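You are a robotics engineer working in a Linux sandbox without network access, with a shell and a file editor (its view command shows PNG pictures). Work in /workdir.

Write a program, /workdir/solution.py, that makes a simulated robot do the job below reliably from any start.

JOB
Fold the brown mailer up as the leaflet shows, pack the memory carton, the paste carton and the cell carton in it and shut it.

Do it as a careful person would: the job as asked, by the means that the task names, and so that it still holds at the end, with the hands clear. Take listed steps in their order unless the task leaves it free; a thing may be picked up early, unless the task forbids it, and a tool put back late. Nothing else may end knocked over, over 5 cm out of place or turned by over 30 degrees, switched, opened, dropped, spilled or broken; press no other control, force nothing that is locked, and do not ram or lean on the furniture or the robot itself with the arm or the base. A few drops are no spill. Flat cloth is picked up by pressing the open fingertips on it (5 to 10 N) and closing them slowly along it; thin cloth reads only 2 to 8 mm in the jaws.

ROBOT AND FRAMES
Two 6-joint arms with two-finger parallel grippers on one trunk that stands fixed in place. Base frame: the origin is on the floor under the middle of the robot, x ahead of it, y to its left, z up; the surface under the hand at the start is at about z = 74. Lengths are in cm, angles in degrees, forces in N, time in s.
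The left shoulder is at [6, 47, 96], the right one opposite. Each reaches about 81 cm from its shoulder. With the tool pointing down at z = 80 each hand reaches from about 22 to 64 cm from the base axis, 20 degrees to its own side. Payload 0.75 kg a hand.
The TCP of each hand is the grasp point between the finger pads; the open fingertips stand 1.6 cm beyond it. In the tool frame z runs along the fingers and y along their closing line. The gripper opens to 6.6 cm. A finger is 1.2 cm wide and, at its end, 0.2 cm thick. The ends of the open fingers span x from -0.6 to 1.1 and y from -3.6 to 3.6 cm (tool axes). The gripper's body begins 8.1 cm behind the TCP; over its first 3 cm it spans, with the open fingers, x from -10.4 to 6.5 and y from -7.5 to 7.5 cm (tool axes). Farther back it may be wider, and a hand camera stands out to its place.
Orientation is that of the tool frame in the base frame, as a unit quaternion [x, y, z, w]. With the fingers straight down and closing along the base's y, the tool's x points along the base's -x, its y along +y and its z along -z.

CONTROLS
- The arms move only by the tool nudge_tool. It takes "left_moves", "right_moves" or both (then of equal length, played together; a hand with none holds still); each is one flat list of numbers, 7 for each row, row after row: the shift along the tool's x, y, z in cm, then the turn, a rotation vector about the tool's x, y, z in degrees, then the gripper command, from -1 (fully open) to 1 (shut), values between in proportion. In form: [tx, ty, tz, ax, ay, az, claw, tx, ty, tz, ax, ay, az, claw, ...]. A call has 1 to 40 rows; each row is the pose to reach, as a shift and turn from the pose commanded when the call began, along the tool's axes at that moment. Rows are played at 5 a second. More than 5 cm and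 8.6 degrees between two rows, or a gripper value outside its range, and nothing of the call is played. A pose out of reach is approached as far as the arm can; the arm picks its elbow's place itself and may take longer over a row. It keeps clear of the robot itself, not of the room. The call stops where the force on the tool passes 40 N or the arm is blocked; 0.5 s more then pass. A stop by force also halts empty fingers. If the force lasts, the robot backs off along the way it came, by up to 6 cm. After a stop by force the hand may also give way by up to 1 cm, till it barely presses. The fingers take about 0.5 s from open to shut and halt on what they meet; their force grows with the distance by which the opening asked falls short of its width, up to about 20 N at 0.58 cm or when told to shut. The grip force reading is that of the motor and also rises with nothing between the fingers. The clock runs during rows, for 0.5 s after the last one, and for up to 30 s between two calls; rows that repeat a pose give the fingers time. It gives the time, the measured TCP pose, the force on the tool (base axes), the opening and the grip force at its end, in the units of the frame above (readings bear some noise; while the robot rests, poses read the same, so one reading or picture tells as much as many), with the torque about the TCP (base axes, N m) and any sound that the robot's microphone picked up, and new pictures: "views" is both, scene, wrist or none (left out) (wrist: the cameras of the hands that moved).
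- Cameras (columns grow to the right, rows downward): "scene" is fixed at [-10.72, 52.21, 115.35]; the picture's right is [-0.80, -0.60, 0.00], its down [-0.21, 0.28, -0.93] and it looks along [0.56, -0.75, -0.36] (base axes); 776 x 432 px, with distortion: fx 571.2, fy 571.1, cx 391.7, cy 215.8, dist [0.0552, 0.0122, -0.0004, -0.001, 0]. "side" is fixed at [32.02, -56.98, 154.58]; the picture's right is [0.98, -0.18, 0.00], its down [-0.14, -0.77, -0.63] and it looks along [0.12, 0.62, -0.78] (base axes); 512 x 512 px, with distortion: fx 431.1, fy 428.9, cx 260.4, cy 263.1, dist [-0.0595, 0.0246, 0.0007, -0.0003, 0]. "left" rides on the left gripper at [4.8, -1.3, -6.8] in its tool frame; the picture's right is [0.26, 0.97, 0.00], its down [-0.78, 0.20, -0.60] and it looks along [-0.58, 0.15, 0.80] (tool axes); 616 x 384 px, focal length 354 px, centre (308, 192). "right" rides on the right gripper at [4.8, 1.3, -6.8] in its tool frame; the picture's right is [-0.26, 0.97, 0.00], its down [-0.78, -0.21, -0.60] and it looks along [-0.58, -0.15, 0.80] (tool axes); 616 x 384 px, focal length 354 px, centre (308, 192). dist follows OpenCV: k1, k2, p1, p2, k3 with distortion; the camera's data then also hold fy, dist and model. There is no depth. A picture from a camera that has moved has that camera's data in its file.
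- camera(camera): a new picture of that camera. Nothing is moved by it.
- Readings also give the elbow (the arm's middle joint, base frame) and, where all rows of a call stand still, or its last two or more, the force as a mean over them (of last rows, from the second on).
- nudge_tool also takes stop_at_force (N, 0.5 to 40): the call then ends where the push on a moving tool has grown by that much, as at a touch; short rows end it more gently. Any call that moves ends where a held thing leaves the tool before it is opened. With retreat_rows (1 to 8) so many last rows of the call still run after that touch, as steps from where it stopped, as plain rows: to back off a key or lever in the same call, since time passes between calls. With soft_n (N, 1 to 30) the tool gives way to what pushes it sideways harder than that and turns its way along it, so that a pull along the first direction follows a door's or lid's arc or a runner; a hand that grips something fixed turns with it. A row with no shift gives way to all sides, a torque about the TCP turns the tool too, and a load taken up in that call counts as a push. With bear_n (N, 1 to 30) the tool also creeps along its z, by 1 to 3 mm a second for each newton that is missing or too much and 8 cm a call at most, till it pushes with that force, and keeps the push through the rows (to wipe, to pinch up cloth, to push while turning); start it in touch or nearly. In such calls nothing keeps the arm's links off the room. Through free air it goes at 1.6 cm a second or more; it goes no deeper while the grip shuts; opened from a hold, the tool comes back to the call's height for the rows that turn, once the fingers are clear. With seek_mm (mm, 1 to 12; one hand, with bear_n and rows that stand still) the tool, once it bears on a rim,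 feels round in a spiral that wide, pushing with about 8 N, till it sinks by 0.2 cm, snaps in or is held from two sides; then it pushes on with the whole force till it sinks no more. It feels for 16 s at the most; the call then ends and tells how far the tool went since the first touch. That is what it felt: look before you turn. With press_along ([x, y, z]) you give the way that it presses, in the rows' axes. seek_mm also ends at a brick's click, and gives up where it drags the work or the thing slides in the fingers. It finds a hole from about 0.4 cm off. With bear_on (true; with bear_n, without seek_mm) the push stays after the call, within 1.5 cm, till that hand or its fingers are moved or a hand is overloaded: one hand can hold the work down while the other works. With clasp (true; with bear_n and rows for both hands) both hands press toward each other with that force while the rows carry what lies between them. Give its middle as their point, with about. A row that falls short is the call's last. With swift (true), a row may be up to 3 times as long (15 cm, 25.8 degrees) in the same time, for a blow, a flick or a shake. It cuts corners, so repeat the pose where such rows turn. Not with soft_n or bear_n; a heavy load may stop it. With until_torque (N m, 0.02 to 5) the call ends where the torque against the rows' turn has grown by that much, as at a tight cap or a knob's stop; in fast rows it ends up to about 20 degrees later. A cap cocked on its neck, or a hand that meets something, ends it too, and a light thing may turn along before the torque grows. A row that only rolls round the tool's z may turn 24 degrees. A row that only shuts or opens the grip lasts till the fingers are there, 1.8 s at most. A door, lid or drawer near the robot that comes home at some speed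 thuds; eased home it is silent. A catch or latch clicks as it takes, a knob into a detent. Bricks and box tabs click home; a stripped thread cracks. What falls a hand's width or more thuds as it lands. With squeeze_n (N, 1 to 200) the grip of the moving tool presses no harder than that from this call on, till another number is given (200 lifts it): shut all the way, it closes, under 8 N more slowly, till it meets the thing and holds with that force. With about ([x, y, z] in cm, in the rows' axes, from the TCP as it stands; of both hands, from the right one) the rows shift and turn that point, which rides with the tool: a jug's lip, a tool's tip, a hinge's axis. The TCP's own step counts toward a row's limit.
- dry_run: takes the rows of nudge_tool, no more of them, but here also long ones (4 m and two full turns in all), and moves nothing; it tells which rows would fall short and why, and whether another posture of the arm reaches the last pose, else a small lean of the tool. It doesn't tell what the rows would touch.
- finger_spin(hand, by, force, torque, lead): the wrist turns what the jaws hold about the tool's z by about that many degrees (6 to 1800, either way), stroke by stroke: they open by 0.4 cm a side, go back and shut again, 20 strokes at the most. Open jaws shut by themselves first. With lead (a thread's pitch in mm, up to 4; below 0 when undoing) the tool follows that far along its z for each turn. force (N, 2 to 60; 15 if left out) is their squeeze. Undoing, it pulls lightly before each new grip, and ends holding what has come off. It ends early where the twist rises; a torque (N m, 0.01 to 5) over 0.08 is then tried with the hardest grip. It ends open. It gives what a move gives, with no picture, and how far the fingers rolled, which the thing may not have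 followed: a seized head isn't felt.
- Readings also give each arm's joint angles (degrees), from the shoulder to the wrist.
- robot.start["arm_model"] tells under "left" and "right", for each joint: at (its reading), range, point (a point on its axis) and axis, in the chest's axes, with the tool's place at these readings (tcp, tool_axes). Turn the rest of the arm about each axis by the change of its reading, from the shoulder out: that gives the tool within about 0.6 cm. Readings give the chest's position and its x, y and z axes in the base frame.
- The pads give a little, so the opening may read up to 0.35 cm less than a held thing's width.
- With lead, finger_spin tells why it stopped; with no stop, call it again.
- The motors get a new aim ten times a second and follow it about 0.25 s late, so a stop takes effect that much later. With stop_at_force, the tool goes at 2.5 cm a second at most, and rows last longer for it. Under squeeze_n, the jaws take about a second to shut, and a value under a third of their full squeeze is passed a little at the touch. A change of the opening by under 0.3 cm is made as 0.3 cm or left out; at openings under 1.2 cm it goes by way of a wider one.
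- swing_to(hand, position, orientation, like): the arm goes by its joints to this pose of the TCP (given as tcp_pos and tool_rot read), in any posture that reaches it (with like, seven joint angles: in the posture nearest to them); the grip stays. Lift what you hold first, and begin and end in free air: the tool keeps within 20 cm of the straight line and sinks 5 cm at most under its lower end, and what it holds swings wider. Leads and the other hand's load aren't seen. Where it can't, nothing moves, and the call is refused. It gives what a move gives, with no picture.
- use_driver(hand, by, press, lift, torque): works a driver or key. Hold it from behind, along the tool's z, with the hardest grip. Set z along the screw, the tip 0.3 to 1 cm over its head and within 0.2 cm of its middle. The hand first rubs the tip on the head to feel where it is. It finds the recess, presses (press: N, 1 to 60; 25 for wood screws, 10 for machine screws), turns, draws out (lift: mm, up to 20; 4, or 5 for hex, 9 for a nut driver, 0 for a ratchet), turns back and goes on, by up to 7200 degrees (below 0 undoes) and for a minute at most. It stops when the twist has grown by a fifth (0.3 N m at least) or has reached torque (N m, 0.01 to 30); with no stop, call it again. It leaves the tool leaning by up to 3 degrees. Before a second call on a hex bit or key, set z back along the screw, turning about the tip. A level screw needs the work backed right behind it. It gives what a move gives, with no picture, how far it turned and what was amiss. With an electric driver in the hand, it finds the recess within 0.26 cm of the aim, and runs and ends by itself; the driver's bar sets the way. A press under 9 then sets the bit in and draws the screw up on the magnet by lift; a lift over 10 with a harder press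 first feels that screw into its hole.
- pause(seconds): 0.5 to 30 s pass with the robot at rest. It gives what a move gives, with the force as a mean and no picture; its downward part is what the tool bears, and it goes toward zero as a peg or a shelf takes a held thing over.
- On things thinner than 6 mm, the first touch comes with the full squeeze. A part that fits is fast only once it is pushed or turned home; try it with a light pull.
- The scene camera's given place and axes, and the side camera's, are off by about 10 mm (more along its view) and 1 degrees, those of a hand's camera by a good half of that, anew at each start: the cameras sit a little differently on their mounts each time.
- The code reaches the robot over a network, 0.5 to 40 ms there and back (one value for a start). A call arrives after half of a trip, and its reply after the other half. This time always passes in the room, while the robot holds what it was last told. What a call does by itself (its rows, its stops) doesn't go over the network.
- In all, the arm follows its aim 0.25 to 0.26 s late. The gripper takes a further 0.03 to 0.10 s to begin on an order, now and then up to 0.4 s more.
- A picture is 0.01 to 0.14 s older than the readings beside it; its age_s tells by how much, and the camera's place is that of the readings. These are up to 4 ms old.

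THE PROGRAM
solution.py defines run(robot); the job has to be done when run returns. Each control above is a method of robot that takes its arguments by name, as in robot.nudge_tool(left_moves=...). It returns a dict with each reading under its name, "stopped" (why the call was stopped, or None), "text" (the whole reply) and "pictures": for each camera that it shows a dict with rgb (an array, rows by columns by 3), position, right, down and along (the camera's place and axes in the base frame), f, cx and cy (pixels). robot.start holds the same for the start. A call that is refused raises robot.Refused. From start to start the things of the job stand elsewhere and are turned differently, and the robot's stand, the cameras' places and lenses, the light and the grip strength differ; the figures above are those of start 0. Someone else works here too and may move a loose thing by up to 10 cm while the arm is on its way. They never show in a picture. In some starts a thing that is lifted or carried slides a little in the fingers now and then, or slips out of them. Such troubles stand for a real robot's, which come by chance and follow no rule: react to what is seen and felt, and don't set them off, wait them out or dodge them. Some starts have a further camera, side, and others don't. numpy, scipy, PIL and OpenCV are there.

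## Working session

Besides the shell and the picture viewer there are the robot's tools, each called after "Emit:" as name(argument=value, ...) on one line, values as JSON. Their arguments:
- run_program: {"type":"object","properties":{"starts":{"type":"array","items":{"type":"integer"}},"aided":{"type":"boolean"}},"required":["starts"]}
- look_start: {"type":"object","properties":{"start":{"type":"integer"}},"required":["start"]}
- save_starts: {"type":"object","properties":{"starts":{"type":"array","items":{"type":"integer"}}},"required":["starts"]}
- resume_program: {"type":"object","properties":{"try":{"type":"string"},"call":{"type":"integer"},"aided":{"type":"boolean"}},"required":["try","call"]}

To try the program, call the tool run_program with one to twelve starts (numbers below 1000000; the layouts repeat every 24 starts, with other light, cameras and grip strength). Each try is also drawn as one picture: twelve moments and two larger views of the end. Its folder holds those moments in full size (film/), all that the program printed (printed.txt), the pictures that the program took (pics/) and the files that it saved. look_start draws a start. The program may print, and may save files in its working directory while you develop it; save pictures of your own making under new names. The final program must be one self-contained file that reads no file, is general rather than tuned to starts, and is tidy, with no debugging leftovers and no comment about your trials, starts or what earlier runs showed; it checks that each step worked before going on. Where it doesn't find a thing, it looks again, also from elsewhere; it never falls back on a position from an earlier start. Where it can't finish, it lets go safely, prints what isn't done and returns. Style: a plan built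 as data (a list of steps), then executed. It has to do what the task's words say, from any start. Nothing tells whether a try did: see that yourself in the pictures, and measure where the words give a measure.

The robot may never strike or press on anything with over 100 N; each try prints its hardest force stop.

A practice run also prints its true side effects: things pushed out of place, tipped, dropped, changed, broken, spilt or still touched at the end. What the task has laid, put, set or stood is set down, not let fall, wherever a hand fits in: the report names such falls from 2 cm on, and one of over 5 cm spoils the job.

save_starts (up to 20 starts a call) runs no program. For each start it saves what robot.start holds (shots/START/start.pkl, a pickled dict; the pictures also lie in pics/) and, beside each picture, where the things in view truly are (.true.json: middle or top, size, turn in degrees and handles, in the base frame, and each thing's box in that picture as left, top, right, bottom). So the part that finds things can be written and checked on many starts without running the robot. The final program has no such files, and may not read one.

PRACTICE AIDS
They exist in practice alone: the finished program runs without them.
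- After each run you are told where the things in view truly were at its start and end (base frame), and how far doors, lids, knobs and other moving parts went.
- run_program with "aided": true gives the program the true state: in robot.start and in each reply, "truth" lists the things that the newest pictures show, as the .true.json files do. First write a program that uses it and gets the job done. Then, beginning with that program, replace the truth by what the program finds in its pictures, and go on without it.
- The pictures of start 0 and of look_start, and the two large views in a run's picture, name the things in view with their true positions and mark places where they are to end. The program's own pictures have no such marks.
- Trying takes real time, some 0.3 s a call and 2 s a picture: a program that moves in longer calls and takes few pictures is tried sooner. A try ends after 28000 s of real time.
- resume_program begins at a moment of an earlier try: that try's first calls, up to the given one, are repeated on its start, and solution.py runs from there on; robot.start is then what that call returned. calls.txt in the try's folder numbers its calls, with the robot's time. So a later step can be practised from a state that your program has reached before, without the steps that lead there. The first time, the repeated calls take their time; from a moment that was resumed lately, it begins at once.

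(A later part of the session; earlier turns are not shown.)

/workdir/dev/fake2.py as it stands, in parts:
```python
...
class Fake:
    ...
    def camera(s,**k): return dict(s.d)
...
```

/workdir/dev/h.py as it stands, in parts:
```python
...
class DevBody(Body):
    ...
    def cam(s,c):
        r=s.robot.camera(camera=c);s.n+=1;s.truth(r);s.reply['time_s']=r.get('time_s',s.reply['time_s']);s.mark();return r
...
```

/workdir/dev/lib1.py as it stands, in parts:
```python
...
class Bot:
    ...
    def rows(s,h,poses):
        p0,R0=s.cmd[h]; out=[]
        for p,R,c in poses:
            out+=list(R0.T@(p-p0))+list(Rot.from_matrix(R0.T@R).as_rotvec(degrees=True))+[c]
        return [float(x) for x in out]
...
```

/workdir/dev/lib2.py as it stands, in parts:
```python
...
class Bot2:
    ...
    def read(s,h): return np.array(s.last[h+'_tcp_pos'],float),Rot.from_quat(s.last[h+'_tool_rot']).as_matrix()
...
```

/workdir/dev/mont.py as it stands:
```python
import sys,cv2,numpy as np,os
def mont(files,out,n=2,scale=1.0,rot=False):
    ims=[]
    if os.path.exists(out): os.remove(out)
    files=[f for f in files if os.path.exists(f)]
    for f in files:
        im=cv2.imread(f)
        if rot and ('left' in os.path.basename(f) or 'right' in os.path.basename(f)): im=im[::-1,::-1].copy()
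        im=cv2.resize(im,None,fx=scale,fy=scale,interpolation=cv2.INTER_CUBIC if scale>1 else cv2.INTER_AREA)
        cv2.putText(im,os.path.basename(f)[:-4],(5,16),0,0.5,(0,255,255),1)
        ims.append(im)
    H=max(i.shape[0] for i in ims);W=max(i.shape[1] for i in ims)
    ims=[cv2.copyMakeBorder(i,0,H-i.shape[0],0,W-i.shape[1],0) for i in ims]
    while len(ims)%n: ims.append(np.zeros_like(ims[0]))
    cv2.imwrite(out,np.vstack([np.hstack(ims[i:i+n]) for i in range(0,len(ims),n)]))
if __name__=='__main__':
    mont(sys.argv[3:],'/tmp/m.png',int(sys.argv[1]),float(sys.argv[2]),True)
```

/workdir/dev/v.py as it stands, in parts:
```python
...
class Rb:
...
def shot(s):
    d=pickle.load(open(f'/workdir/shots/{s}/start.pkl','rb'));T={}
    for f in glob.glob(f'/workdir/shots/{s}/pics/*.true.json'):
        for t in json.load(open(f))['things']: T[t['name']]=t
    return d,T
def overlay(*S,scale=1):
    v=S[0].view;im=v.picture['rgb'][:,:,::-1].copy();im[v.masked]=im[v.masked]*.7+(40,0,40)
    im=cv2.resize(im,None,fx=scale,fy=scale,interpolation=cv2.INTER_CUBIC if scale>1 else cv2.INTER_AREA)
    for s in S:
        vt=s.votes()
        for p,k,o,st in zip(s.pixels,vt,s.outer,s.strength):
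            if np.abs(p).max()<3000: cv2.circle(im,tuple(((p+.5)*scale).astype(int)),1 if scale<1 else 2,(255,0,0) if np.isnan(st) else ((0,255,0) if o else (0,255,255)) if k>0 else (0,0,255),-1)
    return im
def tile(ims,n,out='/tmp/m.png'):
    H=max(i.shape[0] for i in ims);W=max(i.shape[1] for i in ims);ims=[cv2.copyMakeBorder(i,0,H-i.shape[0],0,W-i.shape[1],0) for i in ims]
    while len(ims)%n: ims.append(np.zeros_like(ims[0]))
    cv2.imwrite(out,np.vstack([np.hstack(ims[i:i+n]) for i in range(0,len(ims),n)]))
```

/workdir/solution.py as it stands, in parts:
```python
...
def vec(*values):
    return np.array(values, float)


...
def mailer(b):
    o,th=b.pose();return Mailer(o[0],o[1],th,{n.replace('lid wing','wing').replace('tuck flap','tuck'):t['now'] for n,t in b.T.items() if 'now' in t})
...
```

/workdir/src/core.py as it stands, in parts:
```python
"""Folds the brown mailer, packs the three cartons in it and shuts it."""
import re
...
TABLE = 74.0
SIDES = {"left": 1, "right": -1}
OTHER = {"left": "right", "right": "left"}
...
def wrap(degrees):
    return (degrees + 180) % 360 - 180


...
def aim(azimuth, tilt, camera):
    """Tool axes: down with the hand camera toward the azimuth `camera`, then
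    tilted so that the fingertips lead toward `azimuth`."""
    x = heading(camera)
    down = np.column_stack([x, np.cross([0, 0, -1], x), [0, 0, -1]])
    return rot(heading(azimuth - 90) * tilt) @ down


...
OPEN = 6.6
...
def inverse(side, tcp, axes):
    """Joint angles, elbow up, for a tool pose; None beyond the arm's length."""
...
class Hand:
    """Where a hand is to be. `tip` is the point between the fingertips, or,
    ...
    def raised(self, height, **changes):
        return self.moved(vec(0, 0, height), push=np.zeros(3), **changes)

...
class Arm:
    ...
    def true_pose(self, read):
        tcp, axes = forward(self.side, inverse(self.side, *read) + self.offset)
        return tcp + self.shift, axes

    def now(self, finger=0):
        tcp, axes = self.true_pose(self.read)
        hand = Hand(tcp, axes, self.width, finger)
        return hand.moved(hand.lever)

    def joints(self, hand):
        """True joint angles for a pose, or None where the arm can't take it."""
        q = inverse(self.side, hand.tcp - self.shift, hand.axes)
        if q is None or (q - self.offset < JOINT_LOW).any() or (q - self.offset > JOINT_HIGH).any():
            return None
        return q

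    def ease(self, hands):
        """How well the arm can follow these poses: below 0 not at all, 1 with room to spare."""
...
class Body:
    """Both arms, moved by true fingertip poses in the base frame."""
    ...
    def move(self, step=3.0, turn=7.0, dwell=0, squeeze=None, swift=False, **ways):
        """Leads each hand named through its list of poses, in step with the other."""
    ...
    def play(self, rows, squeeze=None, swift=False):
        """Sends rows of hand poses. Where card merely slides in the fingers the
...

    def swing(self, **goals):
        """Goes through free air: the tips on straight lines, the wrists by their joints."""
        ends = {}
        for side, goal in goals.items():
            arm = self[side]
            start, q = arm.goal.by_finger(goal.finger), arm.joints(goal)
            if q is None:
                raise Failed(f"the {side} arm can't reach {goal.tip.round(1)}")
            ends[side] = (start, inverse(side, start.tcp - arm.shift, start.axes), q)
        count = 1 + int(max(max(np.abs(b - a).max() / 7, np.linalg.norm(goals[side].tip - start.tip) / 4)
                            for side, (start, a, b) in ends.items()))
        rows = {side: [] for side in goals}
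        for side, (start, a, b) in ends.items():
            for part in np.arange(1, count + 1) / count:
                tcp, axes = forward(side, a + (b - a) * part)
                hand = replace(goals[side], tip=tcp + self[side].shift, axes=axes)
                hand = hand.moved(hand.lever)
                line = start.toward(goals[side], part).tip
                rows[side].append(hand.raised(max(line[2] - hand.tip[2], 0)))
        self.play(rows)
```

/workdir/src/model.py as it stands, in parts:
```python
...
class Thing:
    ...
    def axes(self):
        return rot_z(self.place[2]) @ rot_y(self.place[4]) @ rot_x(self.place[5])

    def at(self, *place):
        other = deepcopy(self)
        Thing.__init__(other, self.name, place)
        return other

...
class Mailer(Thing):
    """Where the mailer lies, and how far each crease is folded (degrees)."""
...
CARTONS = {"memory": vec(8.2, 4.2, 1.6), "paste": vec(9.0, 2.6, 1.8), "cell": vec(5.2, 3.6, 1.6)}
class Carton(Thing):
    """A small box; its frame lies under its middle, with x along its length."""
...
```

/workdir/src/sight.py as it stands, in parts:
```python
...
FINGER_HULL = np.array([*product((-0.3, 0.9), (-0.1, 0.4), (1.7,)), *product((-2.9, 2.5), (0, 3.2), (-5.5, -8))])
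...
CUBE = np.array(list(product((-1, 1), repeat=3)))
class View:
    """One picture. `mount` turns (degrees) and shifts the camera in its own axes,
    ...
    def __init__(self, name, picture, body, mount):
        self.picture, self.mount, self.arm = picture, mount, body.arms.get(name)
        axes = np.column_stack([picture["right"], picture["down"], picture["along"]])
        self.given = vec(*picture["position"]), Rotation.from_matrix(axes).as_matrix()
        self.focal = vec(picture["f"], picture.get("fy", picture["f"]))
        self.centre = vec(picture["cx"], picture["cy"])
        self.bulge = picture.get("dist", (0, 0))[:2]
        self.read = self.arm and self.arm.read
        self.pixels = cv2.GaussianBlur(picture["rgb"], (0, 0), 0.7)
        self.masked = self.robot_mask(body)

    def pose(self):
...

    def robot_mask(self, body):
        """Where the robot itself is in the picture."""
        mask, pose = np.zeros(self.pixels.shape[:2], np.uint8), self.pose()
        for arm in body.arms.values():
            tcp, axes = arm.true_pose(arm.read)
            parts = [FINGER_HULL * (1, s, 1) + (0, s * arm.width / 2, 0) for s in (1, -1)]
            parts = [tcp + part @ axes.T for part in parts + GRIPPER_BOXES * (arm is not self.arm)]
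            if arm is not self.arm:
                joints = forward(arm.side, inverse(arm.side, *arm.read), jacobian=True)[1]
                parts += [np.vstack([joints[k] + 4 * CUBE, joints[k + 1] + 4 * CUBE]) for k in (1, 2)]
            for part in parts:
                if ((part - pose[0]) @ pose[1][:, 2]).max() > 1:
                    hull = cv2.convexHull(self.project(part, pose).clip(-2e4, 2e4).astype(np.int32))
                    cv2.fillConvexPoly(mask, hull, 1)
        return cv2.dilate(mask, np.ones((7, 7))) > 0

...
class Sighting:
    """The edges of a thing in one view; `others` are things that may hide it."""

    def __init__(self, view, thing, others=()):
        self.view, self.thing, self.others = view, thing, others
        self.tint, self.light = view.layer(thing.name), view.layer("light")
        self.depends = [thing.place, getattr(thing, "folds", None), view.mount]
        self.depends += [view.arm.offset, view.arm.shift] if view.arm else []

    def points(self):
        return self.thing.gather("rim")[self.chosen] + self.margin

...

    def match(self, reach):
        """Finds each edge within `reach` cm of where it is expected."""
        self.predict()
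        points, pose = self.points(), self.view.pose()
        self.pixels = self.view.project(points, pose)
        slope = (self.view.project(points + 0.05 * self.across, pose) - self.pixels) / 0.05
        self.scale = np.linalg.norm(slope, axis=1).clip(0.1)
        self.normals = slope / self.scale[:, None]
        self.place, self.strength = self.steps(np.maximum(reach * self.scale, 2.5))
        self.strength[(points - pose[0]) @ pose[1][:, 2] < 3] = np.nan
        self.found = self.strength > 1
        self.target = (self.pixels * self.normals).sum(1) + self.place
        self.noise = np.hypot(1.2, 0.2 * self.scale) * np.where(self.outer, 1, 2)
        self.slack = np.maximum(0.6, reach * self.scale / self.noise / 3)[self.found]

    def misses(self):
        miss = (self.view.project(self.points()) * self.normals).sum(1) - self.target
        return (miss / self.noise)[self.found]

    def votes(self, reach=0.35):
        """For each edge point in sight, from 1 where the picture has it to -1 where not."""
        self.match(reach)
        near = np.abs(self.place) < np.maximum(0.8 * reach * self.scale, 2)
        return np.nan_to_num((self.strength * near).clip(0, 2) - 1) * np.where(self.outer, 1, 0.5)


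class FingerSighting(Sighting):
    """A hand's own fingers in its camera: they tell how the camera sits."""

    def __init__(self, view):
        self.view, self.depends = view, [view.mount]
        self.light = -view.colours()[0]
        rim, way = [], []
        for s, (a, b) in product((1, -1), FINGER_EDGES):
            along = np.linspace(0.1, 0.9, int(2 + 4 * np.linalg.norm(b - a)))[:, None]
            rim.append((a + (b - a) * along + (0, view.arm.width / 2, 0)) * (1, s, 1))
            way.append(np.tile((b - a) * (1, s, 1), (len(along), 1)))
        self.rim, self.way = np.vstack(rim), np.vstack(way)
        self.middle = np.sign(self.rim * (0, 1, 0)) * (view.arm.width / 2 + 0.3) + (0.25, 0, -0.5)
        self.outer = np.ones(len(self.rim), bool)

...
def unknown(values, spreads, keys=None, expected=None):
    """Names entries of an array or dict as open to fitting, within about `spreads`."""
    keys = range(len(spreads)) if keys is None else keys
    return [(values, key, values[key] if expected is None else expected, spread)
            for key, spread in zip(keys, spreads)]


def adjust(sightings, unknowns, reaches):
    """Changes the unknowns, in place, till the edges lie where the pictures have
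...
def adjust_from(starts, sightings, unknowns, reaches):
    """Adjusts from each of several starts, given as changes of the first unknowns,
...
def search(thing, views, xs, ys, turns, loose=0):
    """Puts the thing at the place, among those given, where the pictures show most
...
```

```bash
cd /workdir && cat > /tmp/t.py <<'E'
exec(open('/workdir/dev/v.py').read())
ims=[]
for s,h in((9,'right'),(18,'left'),(16,'left'),(14,'left'),(2,'right'),(22,'left')):
    d,T=shot(s);b=Body(Rb(d));M={c:np.zeros(6) for c in d['pictures']}
    V=View(h,d['pictures'][h],b,M[h])
    f=FingerSighting(V);adjust_from(0.5*CUBE,[f],unknown(M[h],[.5]*3+[.4]*3,(3,4,5,0,1,2),0),(3,2,1,1,.5,.3,.2));print(M[h])
    V.masked[:]=0;ims.append(overlay(f))
tile(ims,3)
E
python3 /tmp/t.py
```

```text
[ 0.04  0.02 -0.02  0.4  -0.22 -0.56]
[-0.12  0.    0.08  0.01  1.21 -0.61]
[-0.04 -0.01  0.02 -0.55  0.41 -1.75]
[ 0.04  0.11 -0.12  0.81 -0.3   0.8 ]
[ 0.01  0.02  0.01  0.23 -0.17  0.88]
[-0.1  -0.04  0.03 -0.48  1.04 -0.8 ]
```

View /tmp/m.png

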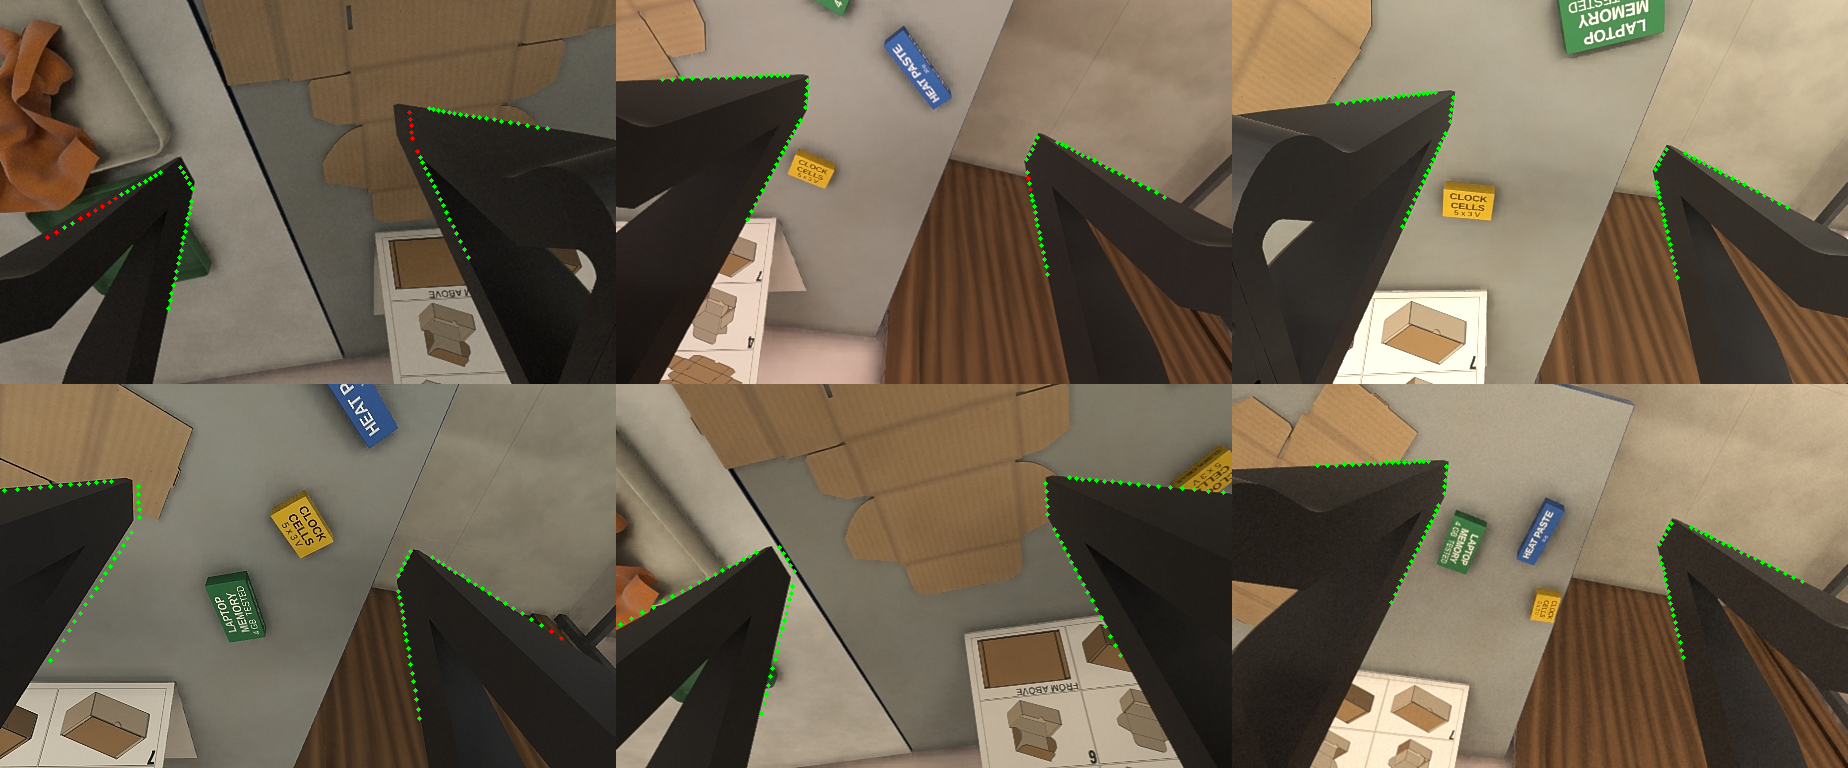

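```bash
cd /workdir && python3 - <<'E'
s=open('src/sight.py').read()
s=s.replace('''        self.noise = np.hypot(1.2, 0.2 * self.scale) * np.where(self.outer, 1, 2)
''','''        self.noise = np.hypot(1.2, self.doubt * self.scale) * np.where(self.outer, 1, 2)
''')
s=s.replace('''    """The edges of a thing in one view; `others` are things that may hide it."""
''','''    """The edges of a thing in one view; `others` are things that may hide it."""
    doubt = 0.2
''')
s=s.replace('''    def votes(self, reach=0.35):
        """For each edge point in sight, from 1 where the picture has it to -1 where not."""
        self.match(reach)
        near = np.abs(self.place) < np.maximum(0.8 * reach * self.scale, 2)
        return np.nan_to_num((self.strength * near).clip(0, 2) - 1) * np.where(self.outer, 1, 0.5)
''','''    def votes(self):
        """For each edge point in sight, from 1 where the picture has it to -1 where not."""
        self.match(2 * self.doubt)
        near = np.exp(-(self.place / np.hypot(2, 1.5 * self.doubt * self.scale)) ** 2)
        return np.nan_to_num(self.strength.clip(0, 2) * near - 1) * np.where(self.outer, 1, 0.5)
''')
s=s.replace('''tell how the camera sits."""
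''','''tell how the camera sits."""
    doubt = 0.0
''')
s=s.replace('''
    def match(self, reach):
        super().match(reach / 3)
        self.slack, self.noise = self.slack * self.noise[self.found], np.ones(len(self.noise))
''','')
open('src/sight.py','w').write(s)
E
cat > /tmp/t.py <<'E'
exec(open('/workdir/dev/v.py').read())
A=[]
for s in range(24):
    d,T=shot(s);b=Body(Rb(d));M={c:np.zeros(6) for c in d['pictures']};t0=time.time();o=[]
    V={c:View(c,p,b,M[c]) for c,p in d['pictures'].items()}
    for i,h in enumerate(('left','right')):
        f=FingerSighting(V[h]);adjust_from(vec(.5,.5,.8)*CUBE,[f],unknown(M[h],[.55,.55,.9]+[.55]*3,(3,4,5,0,1,2),0),(1,1,.6,.4,.25,.15,.1,.1))
        o.append((f.votes().mean().round(2),f.misses().std().round(2)));A.append(M[h])
    print(s,np.array(o).ravel(),round(time.time()-t0,1),end=' | ')
print(np.mean(A,0),np.std(A,0))
E
python3 /tmp/t.py
```

```text
0 [0.71 0.53 0.89 0.38] 1.1 | 1 [0.97 0.17 0.94 0.29] 1.0 | 2 [0.81 0.23 0.86 0.4 ] 1.1 | 3 [0.63 0.45 0.96 0.22] 1.0 | 4 [0.95 0.13 0.92 0.28] 1.1 | 5 [0.88 0.16 0.95 0.18] 1.0 | 6 [0.9  0.26 0.88 0.43] 1.0 | 7 [0.74 0.27 0.9  0.35] 1.0 | 8 [0.96 0.13 0.92 0.2 ] 1.6 | 9 [0.9  0.28 0.74 0.34] 1.1 | 10 [0.93 0.15 0.79 0.64] 1.0 | 11 [0.86 0.17 0.83 0.22] 1.0 | 12 [0.77 0.56 0.91 0.43] 1.0 | 13 [0.92 0.2  0.94 0.29] 1.3 | 14 [0.65 0.69 0.94 0.26] 1.0 | 15 [0.88 0.36 0.93 0.19] 1.0 | 16 [0.96 0.12 0.94 0.18] 1.0 | 17 [0.92 0.26 0.9  0.22] 1.0 | 18 [0.93 0.1  0.93 0.2 ] 1.0 | 19 [0.8  0.39 0.96 0.23] 1.0 | 20 [0.92 0.18 0.92 0.5 ] 1.0 | 21 [0.6  0.61 0.94 0.18] 1.0 | 22 [0.98 0.13 0.92 0.44] 1.0 | 23 [0.93 0.22 0.87 0.57] 1.0 | [ 0.02  0.03  0.02  0.04  0.02 -0.07] [0.21 0.15 0.32 0.41 0.38 0.71]
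```

```bash
cd /workdir && python3 dev/mont.py 3 0.66 shots/18/pics/000_scene.png shots/18/pics/000_side.png shots/23/pics/000_scene.png shots/3/pics/000_scene.png shots/3/pics/000_side.png shots/21/pics/000_scene.png; python3 - <<'E'
import cv2
im=cv2.imread('/tmp/m.png');cv2.imwrite('/tmp/m.png',(255*(im/255.)**.6).astype('uint8'))
E
```

```text
(no output)
```

View /tmp/m.png

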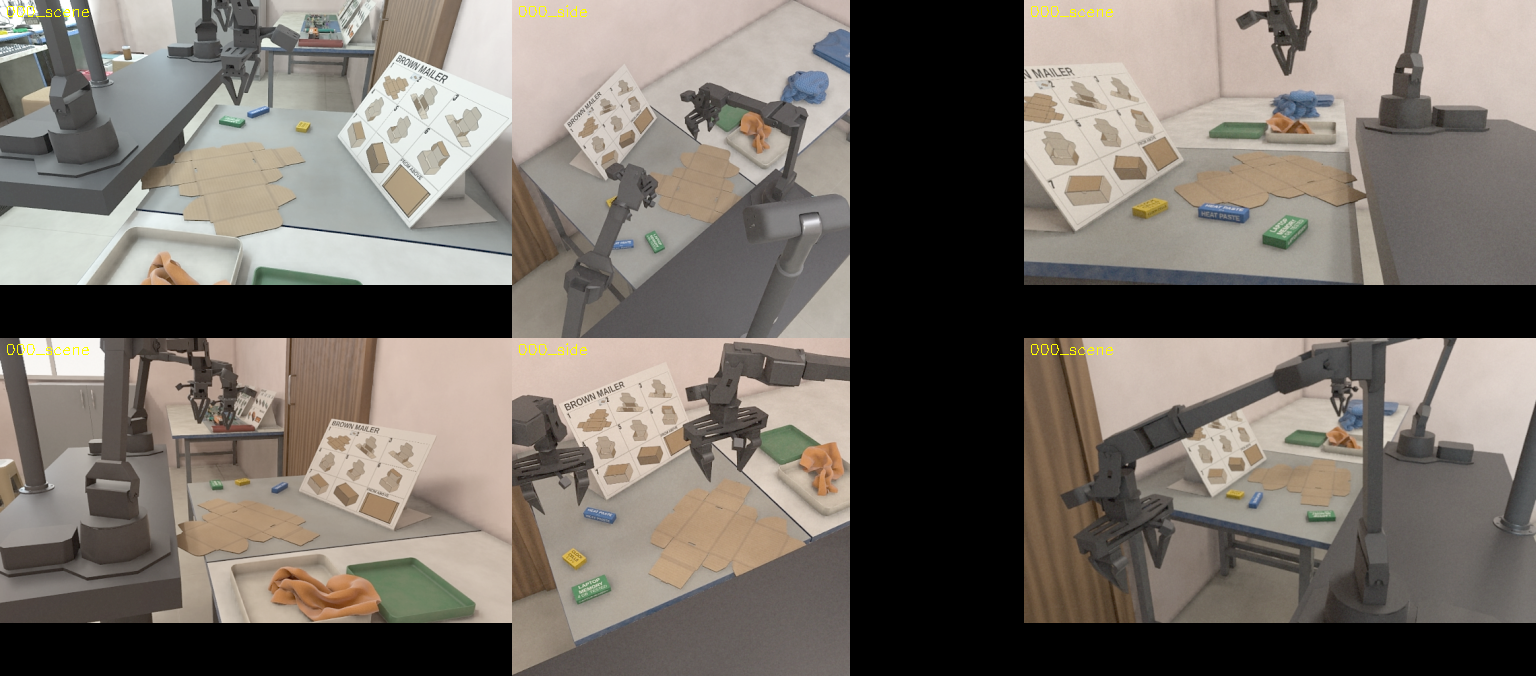

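```bash
cd /workdir && df -h /workdir | tail -1; du -sh runs; head -3 runs/061_start20/calls.txt; tail -4 runs/061_start20/calls.txt; cat runs/061_start20/pics/319_right.json | head -c 700; echo
cat >> src/core.py <<'E'


class Frame:
    """Axes in which poses are written. Mirrored axes turn the left hand's poses into the right hand's."""

    def __init__(self, origin, axes):
        self.origin, self.axes = origin, axes
        self.sign = int(np.sign(np.linalg.det(axes)))

    def __call__(self, tip, axes, width=0.0, finger=0, push=(0, 0, 0), shut=False):
        return Hand(self.origin + self.axes @ tip, self.axes @ axes * (1, self.sign, 1),
                    width, finger * self.sign, self.axes @ push, shut)
E
cat > /tmp/t.py <<'E'
exec(open('/workdir/dev/v.py').read())
d,T=shot(20);b=Body(Rb(d))
S=(((-4,15,24),(180,22,180)),((0,17,15),(-90,28,180)),((0,20,19),(-90,10,90)),((-2,15,13),(-90,45,125)),((6,18,22),(-80,28,10)),((0,20,24),(0,5,180)))
for h in SIDES:
    F=Frame(vec(40,-7,TABLE),np.diag([1,SIDES[h],1]))
    for p,a in S:
        g=F(p,aim(*a),OPEN);q=b[h].joints(g);cam=g.tcp+g.axes@vec(4.8,-1.3*SIDES[h],-6.8);al=g.axes@vec(-.58,.15*SIDES[h],.8)
        print(h,q.round() if q is not None else None,round(b[h].ease([g]),2),cam,cam+al*(74-cam[2])/al[2])
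E
python3 /tmp/t.py
```

```text
/dev/vda        252G  2.0G   80G   3% /
512M	runs
1 2.9 s nudge_tool
2 3.8 s nudge_tool
3 5.5 s nudge_tool
262 508.6 s pause
263 508.6 s camera
264 508.6 s camera
265 508.6 s camera
{"position": [32.02, -35.17, 98.11], "right": [0.2335, 0.9273, 0.2925], "down": [0.7433, -0.3641, 0.5612], "along": [0.6269, 0.0864, -0.7743], "f": 354.4, "cx": 308.0, "cy": 192.0, "age_s": 0.079}
left [ 45.  44.  38.  17. 113.  50.] 0.71 [ 34.98   6.7  107.47] [43.29 11.94 74.  ]
left [38. 22. 95. 29. 49. 21.] 1.0 [35.51 12.8  97.03] [52.7   5.59 74.  ]
left [ 42.  22.  83.   8.  69. -50.] 1.0 [ 38.7   18.88 100.49] [44.48 -8.5  74.  ]
left [ 37.  22. 107.  64.  39. -66.] 1.0 [34.36 16.01 90.87] [ 60.8  -32.79  74.  ]
left [  35.   22.   81.   23.   59. -144.] 1.0 [ 49.54  16.79 102.81] [ 27.66 -10.43  74.  ]
left [46. 23. 71. -4. 83. 47.] 1.0 [ 34.79  11.7  105.98] [62.54 18.13 74.  ]
right [ 33.  20.  77.  12. 101.  33.] 1.0 [ 34.98 -20.7  107.47] [ 43.29 -25.94  74.  ]
right [ 21.  11. 112.  34.  52.   0.] 1.0 [ 35.51 -26.8   97.03] [ 52.7  -19.59  74.  ]
right [ 26.   7. 103.  10.  65. -68.] 1.0 [ 38.7  -32.88 100.49] [44.48 -5.5  74.  ]
right [ 17.  13. 122.  63.  49. -83.] 1.0 [ 34.36 -30.01  90.87] [60.8  18.79 74.  ]
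right [  18.   10.   98.   28.   61. -164.] 0.32 [ 49.54 -30.79 102.81] [27.66 -3.57 74.  ]
right [32.  5. 96. -3. 75. 32.] 1.0 [ 34.79 -25.7  105.98] [ 62.54 -32.13  74.  ]
```

```bash
cd /workdir && cat > src/bench.py <<'E'


# ---------------------------------------------------------------- the bench

# From where a left hand looks over the table: its tip, from the table's middle, and its aim.
MIDDLE = vec(40, -7, TABLE)
SURVEY = (((0, 20, 24), (0, 5, 180)), ((-3, 16, 23), (180, 20, 180)), ((0, 17, 15), (-90, 28, 180)),
          ((-2, 15, 14), (-100, 36, 150)), ((0, 20, 19), (-90, 10, 90)), ((6, 18, 22), (-80, 25, 25)))


class Bench:
    """What is known of the things on the table, and the means to look at them."""

    def __init__(self, robot):
        self.body = Body(robot)
        self.mounts = {name: np.zeros(6) for name in robot.start["pictures"]}
        self.mailer = Mailer((*MIDDLE[:2], 0))
        self.cartons = {name: Carton(name, (*MIDDLE[:2], 0)) for name in CARTONS}
        self.gauges, self.blanks = [], []

    def view(self, name):
        reply = self.body.robot.camera(camera=name)
        return View(name, reply["pictures"][name], self.body, self.mounts[name])

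    def survey(self):
        """Pictures of the table from several places with each hand, and from the fixed cameras."""
        views = []
        for tip, angles in SURVEY:
            self.body.swing(dwell=3, **{
                side: Frame(MIDDLE, np.diag([1, sign, 1]))(tip, aim(*angles), OPEN) for side, sign in SIDES.items()})
            views += [self.view(name) for name in (SIDES if views else self.mounts)]
        return views

    def find_mounts(self, views):
        for side in SIDES:
            fingers = [FingerSighting(view) for view in views if view.arm is self.body[side]][:3]
            unknowns = unknown(self.mounts[side], (0.5, 0.5, 0.8, 0.5, 0.5, 0.5), (3, 4, 5, 0, 1, 2), 0)
            adjust_from(0.6 * CUBE, fingers, unknowns, (1, 1, 0.6, 0.4, 0.25, 0.15, 0.1, 0.1))
            self.gauges += fingers
        for view in views:
            view.masked = view.robot_mask()

    def calibrate(self, views, reaches):
        """Fits the arms' and cameras' errors to pictures of the flat blank."""
        self.blanks.append(self.mailer.at(*self.mailer.place[:3]))
        self.gauges += [Sighting(view, self.blanks[-1]) for view in views]
        unknowns = [entry for blank in self.blanks for entry in unknown(blank.place, (9, 9, 20))]
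        for name, mount in self.mounts.items():
            unknowns += unknown(mount, (0.5,) * 5 + (0.8,) if name in SIDES else (1,) * 5 + (1.5,), expected=0)
        for arm in self.body.arms.values():
            unknowns += unknown(arm.offset, (0.7, 0.7, 0.7, 3, 3, 3), expected=0)
            unknowns += unknown(arm.shift, (0.7, 0.7, 0.2), expected=0)
        adjust(self.gauges, unknowns, reaches)
        self.mailer.place[:] = self.blanks[-1].place
        for arm in self.body.arms.values():
            arm.goal = arm.now()
E
python3 - <<'E'
s=open('/workdir/src/core.py').read()
s=s.replace("def swing(self, **goals):","def swing(self, dwell=0, **goals):").replace("        self.play(rows)\n","        self.play({side: way + way[-1:] * dwell for side, way in rows.items()})\n")
open('/workdir/src/core.py','w').write(s)
s=open('/workdir/src/sight.py').read()
s=s.replace('''        self.masked = self.robot_mask(body)
''','''        self.postures = [(arm, arm.read, arm.width) for arm in body.arms.values()]
        self.masked = self.robot_mask()
''').replace("def robot_mask(self, body):","def robot_mask(self):").replace('''        for arm in body.arms.values():
            tcp, axes = arm.true_pose(arm.read)
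            parts = [FINGER_HULL * (1, s, 1) + (0, s * arm.width / 2, 0)''','''        for arm, read, width in self.postures:
            tcp, axes = arm.true_pose(read)
            parts = [FINGER_HULL * (1, s, 1) + (0, s * width / 2, 0)''').replace("inverse(arm.side, *arm.read), jacobian","inverse(arm.side, *read), jacobian")
s=s.replace("self.read = self.arm and self.arm.read\n","self.read, self.width = (self.arm.read, self.arm.width) if self.arm else (None, None)\n").replace("view.arm.width / 2","view.width / 2")
open('/workdir/src/sight.py','w').write(s)
E
cat > dev/rec.py <<'E'

# ---- dev recorder
import pickle,time,sys,os
np.set_printoptions(precision=2,suppress=True,linewidth=200)
class Rec:
    def __init__(s,robot):
        s.robot=robot;s.Refused=robot.Refused;s.start=robot.start;s.log=[];s.T={};s.n=0;s.keep('start',{},robot.start)
    def keep(s,name,k,r):
        for t in r.get('truth',[]): s.T[t['name'].replace('brown mailer ','')]=t
        e={a:b for a,b in r.items() if a not in('pictures','arm_model')}
        e['pictures']={c:dict(p,rgb=cv2.imencode('.png',p['rgb'])[1]) for c,p in r.get('pictures',{}).items()}
        s.log.append((s.n,name,k,e,dict(s.T)));s.last=r
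    def __getattr__(s,name):
        if name.startswith('__'): raise AttributeError(name)
        def call(**k):
            r=getattr(s.robot,name)(**k);s.n+=1;s.keep(name,k,r);return r
        return call
    def save(s): pickle.dump(s.log,open('rec.pkl','wb'))
E
cat > /tmp/j.py <<'E'
def run(robot):
    r=Rec(robot);t0=time.time()
    try:
        B=Bench(r);b=B.body;V=B.survey();print([k for k in r.last]) if r.start['left_tcp_pos'][0]==32.15 else 0
        B.find_mounts(V)
        sc=search(B.mailer,V,np.arange(26,66,2.),np.arange(-46,16,2.),np.arange(-180,180,8.),2);p0=B.mailer.place[:3].copy()
        B.calibrate(V,(6,5,4,3,2,1.5,1,.7,.5,.4));t=r.T['brown mailer'];tr=vec(*t['centre'][:2],t['yaw']+90)
        print('search',wrap(p0-tr),'fit',wrap(B.mailer.place[:3]-tr),'votes',np.array([g.votes().mean() for g in B.gauges]).round(1))
        for h in SIDES: print(h,b[h].offset,b[h].shift)
        m=B.mailer;P=np.array([m.origin+m.axes@vec(x,y,.3) for x,y in[(0,0),(0,5),(0,-5),(0,12),(0,-12),(0,18),(0,-18),(8,0),(16,0),(16,5),(16,-5),(-8,0),(23,0)]])
        for h,s in SIDES.items():
            o=OTHER[h];b.swing(**{o:Hand(vec(38,-s*30-7,98),aim(s*90,10,180),OPEN)});out=[]
            for a in((-90,25,180),(-90,45,180),(-80,45,10),(-90,40,90),(0,20,180),(-90,0,180)):
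                F=Frame(vec(0,0,0),np.diag([1,s,1]));R=F((0,0,0),aim(*a)).axes
                ok=[p for p in sorted(P,key=lambda p:np.linalg.norm(p-vec(42,-10+s*8,74))) if p[0]>33 and b[h].ease([Hand(p,R),Hand(p+vec(0,0,8),R)])>.3]
                if not ok: continue
                g=Hand(ok[0],R);b.swing(**{h:g.raised(8)});b.move(**{h:g.raised(1.5)});b.move(step=.4,dwell=3,**{h:[g.raised(.5),replace(g,push=vec(0,0,-9))]})
                out.append(b[h].now().tip[2]-g.tip[2]);b.move(dwell=2,**{h:[g.raised(.7),g.raised(8)]});B.view(h)
            print(h,'touch',np.array(out))
    except Failed as e: print('FAILED',e)
    finally: r.save();print('real',round(time.time()-t0),'robot',b.reply['time_s'])
E
cat > dev/x.sh <<'E'
#!/bin/bash
cd /workdir; cat src/core.py src/model.py src/sight.py src/bench.py $(ls src/layout.py src/ops.py 2>/dev/null) dev/rec.py "$1" > solution.py
E
dev/x.sh /tmp/j.py
```

```text
(no output)
```

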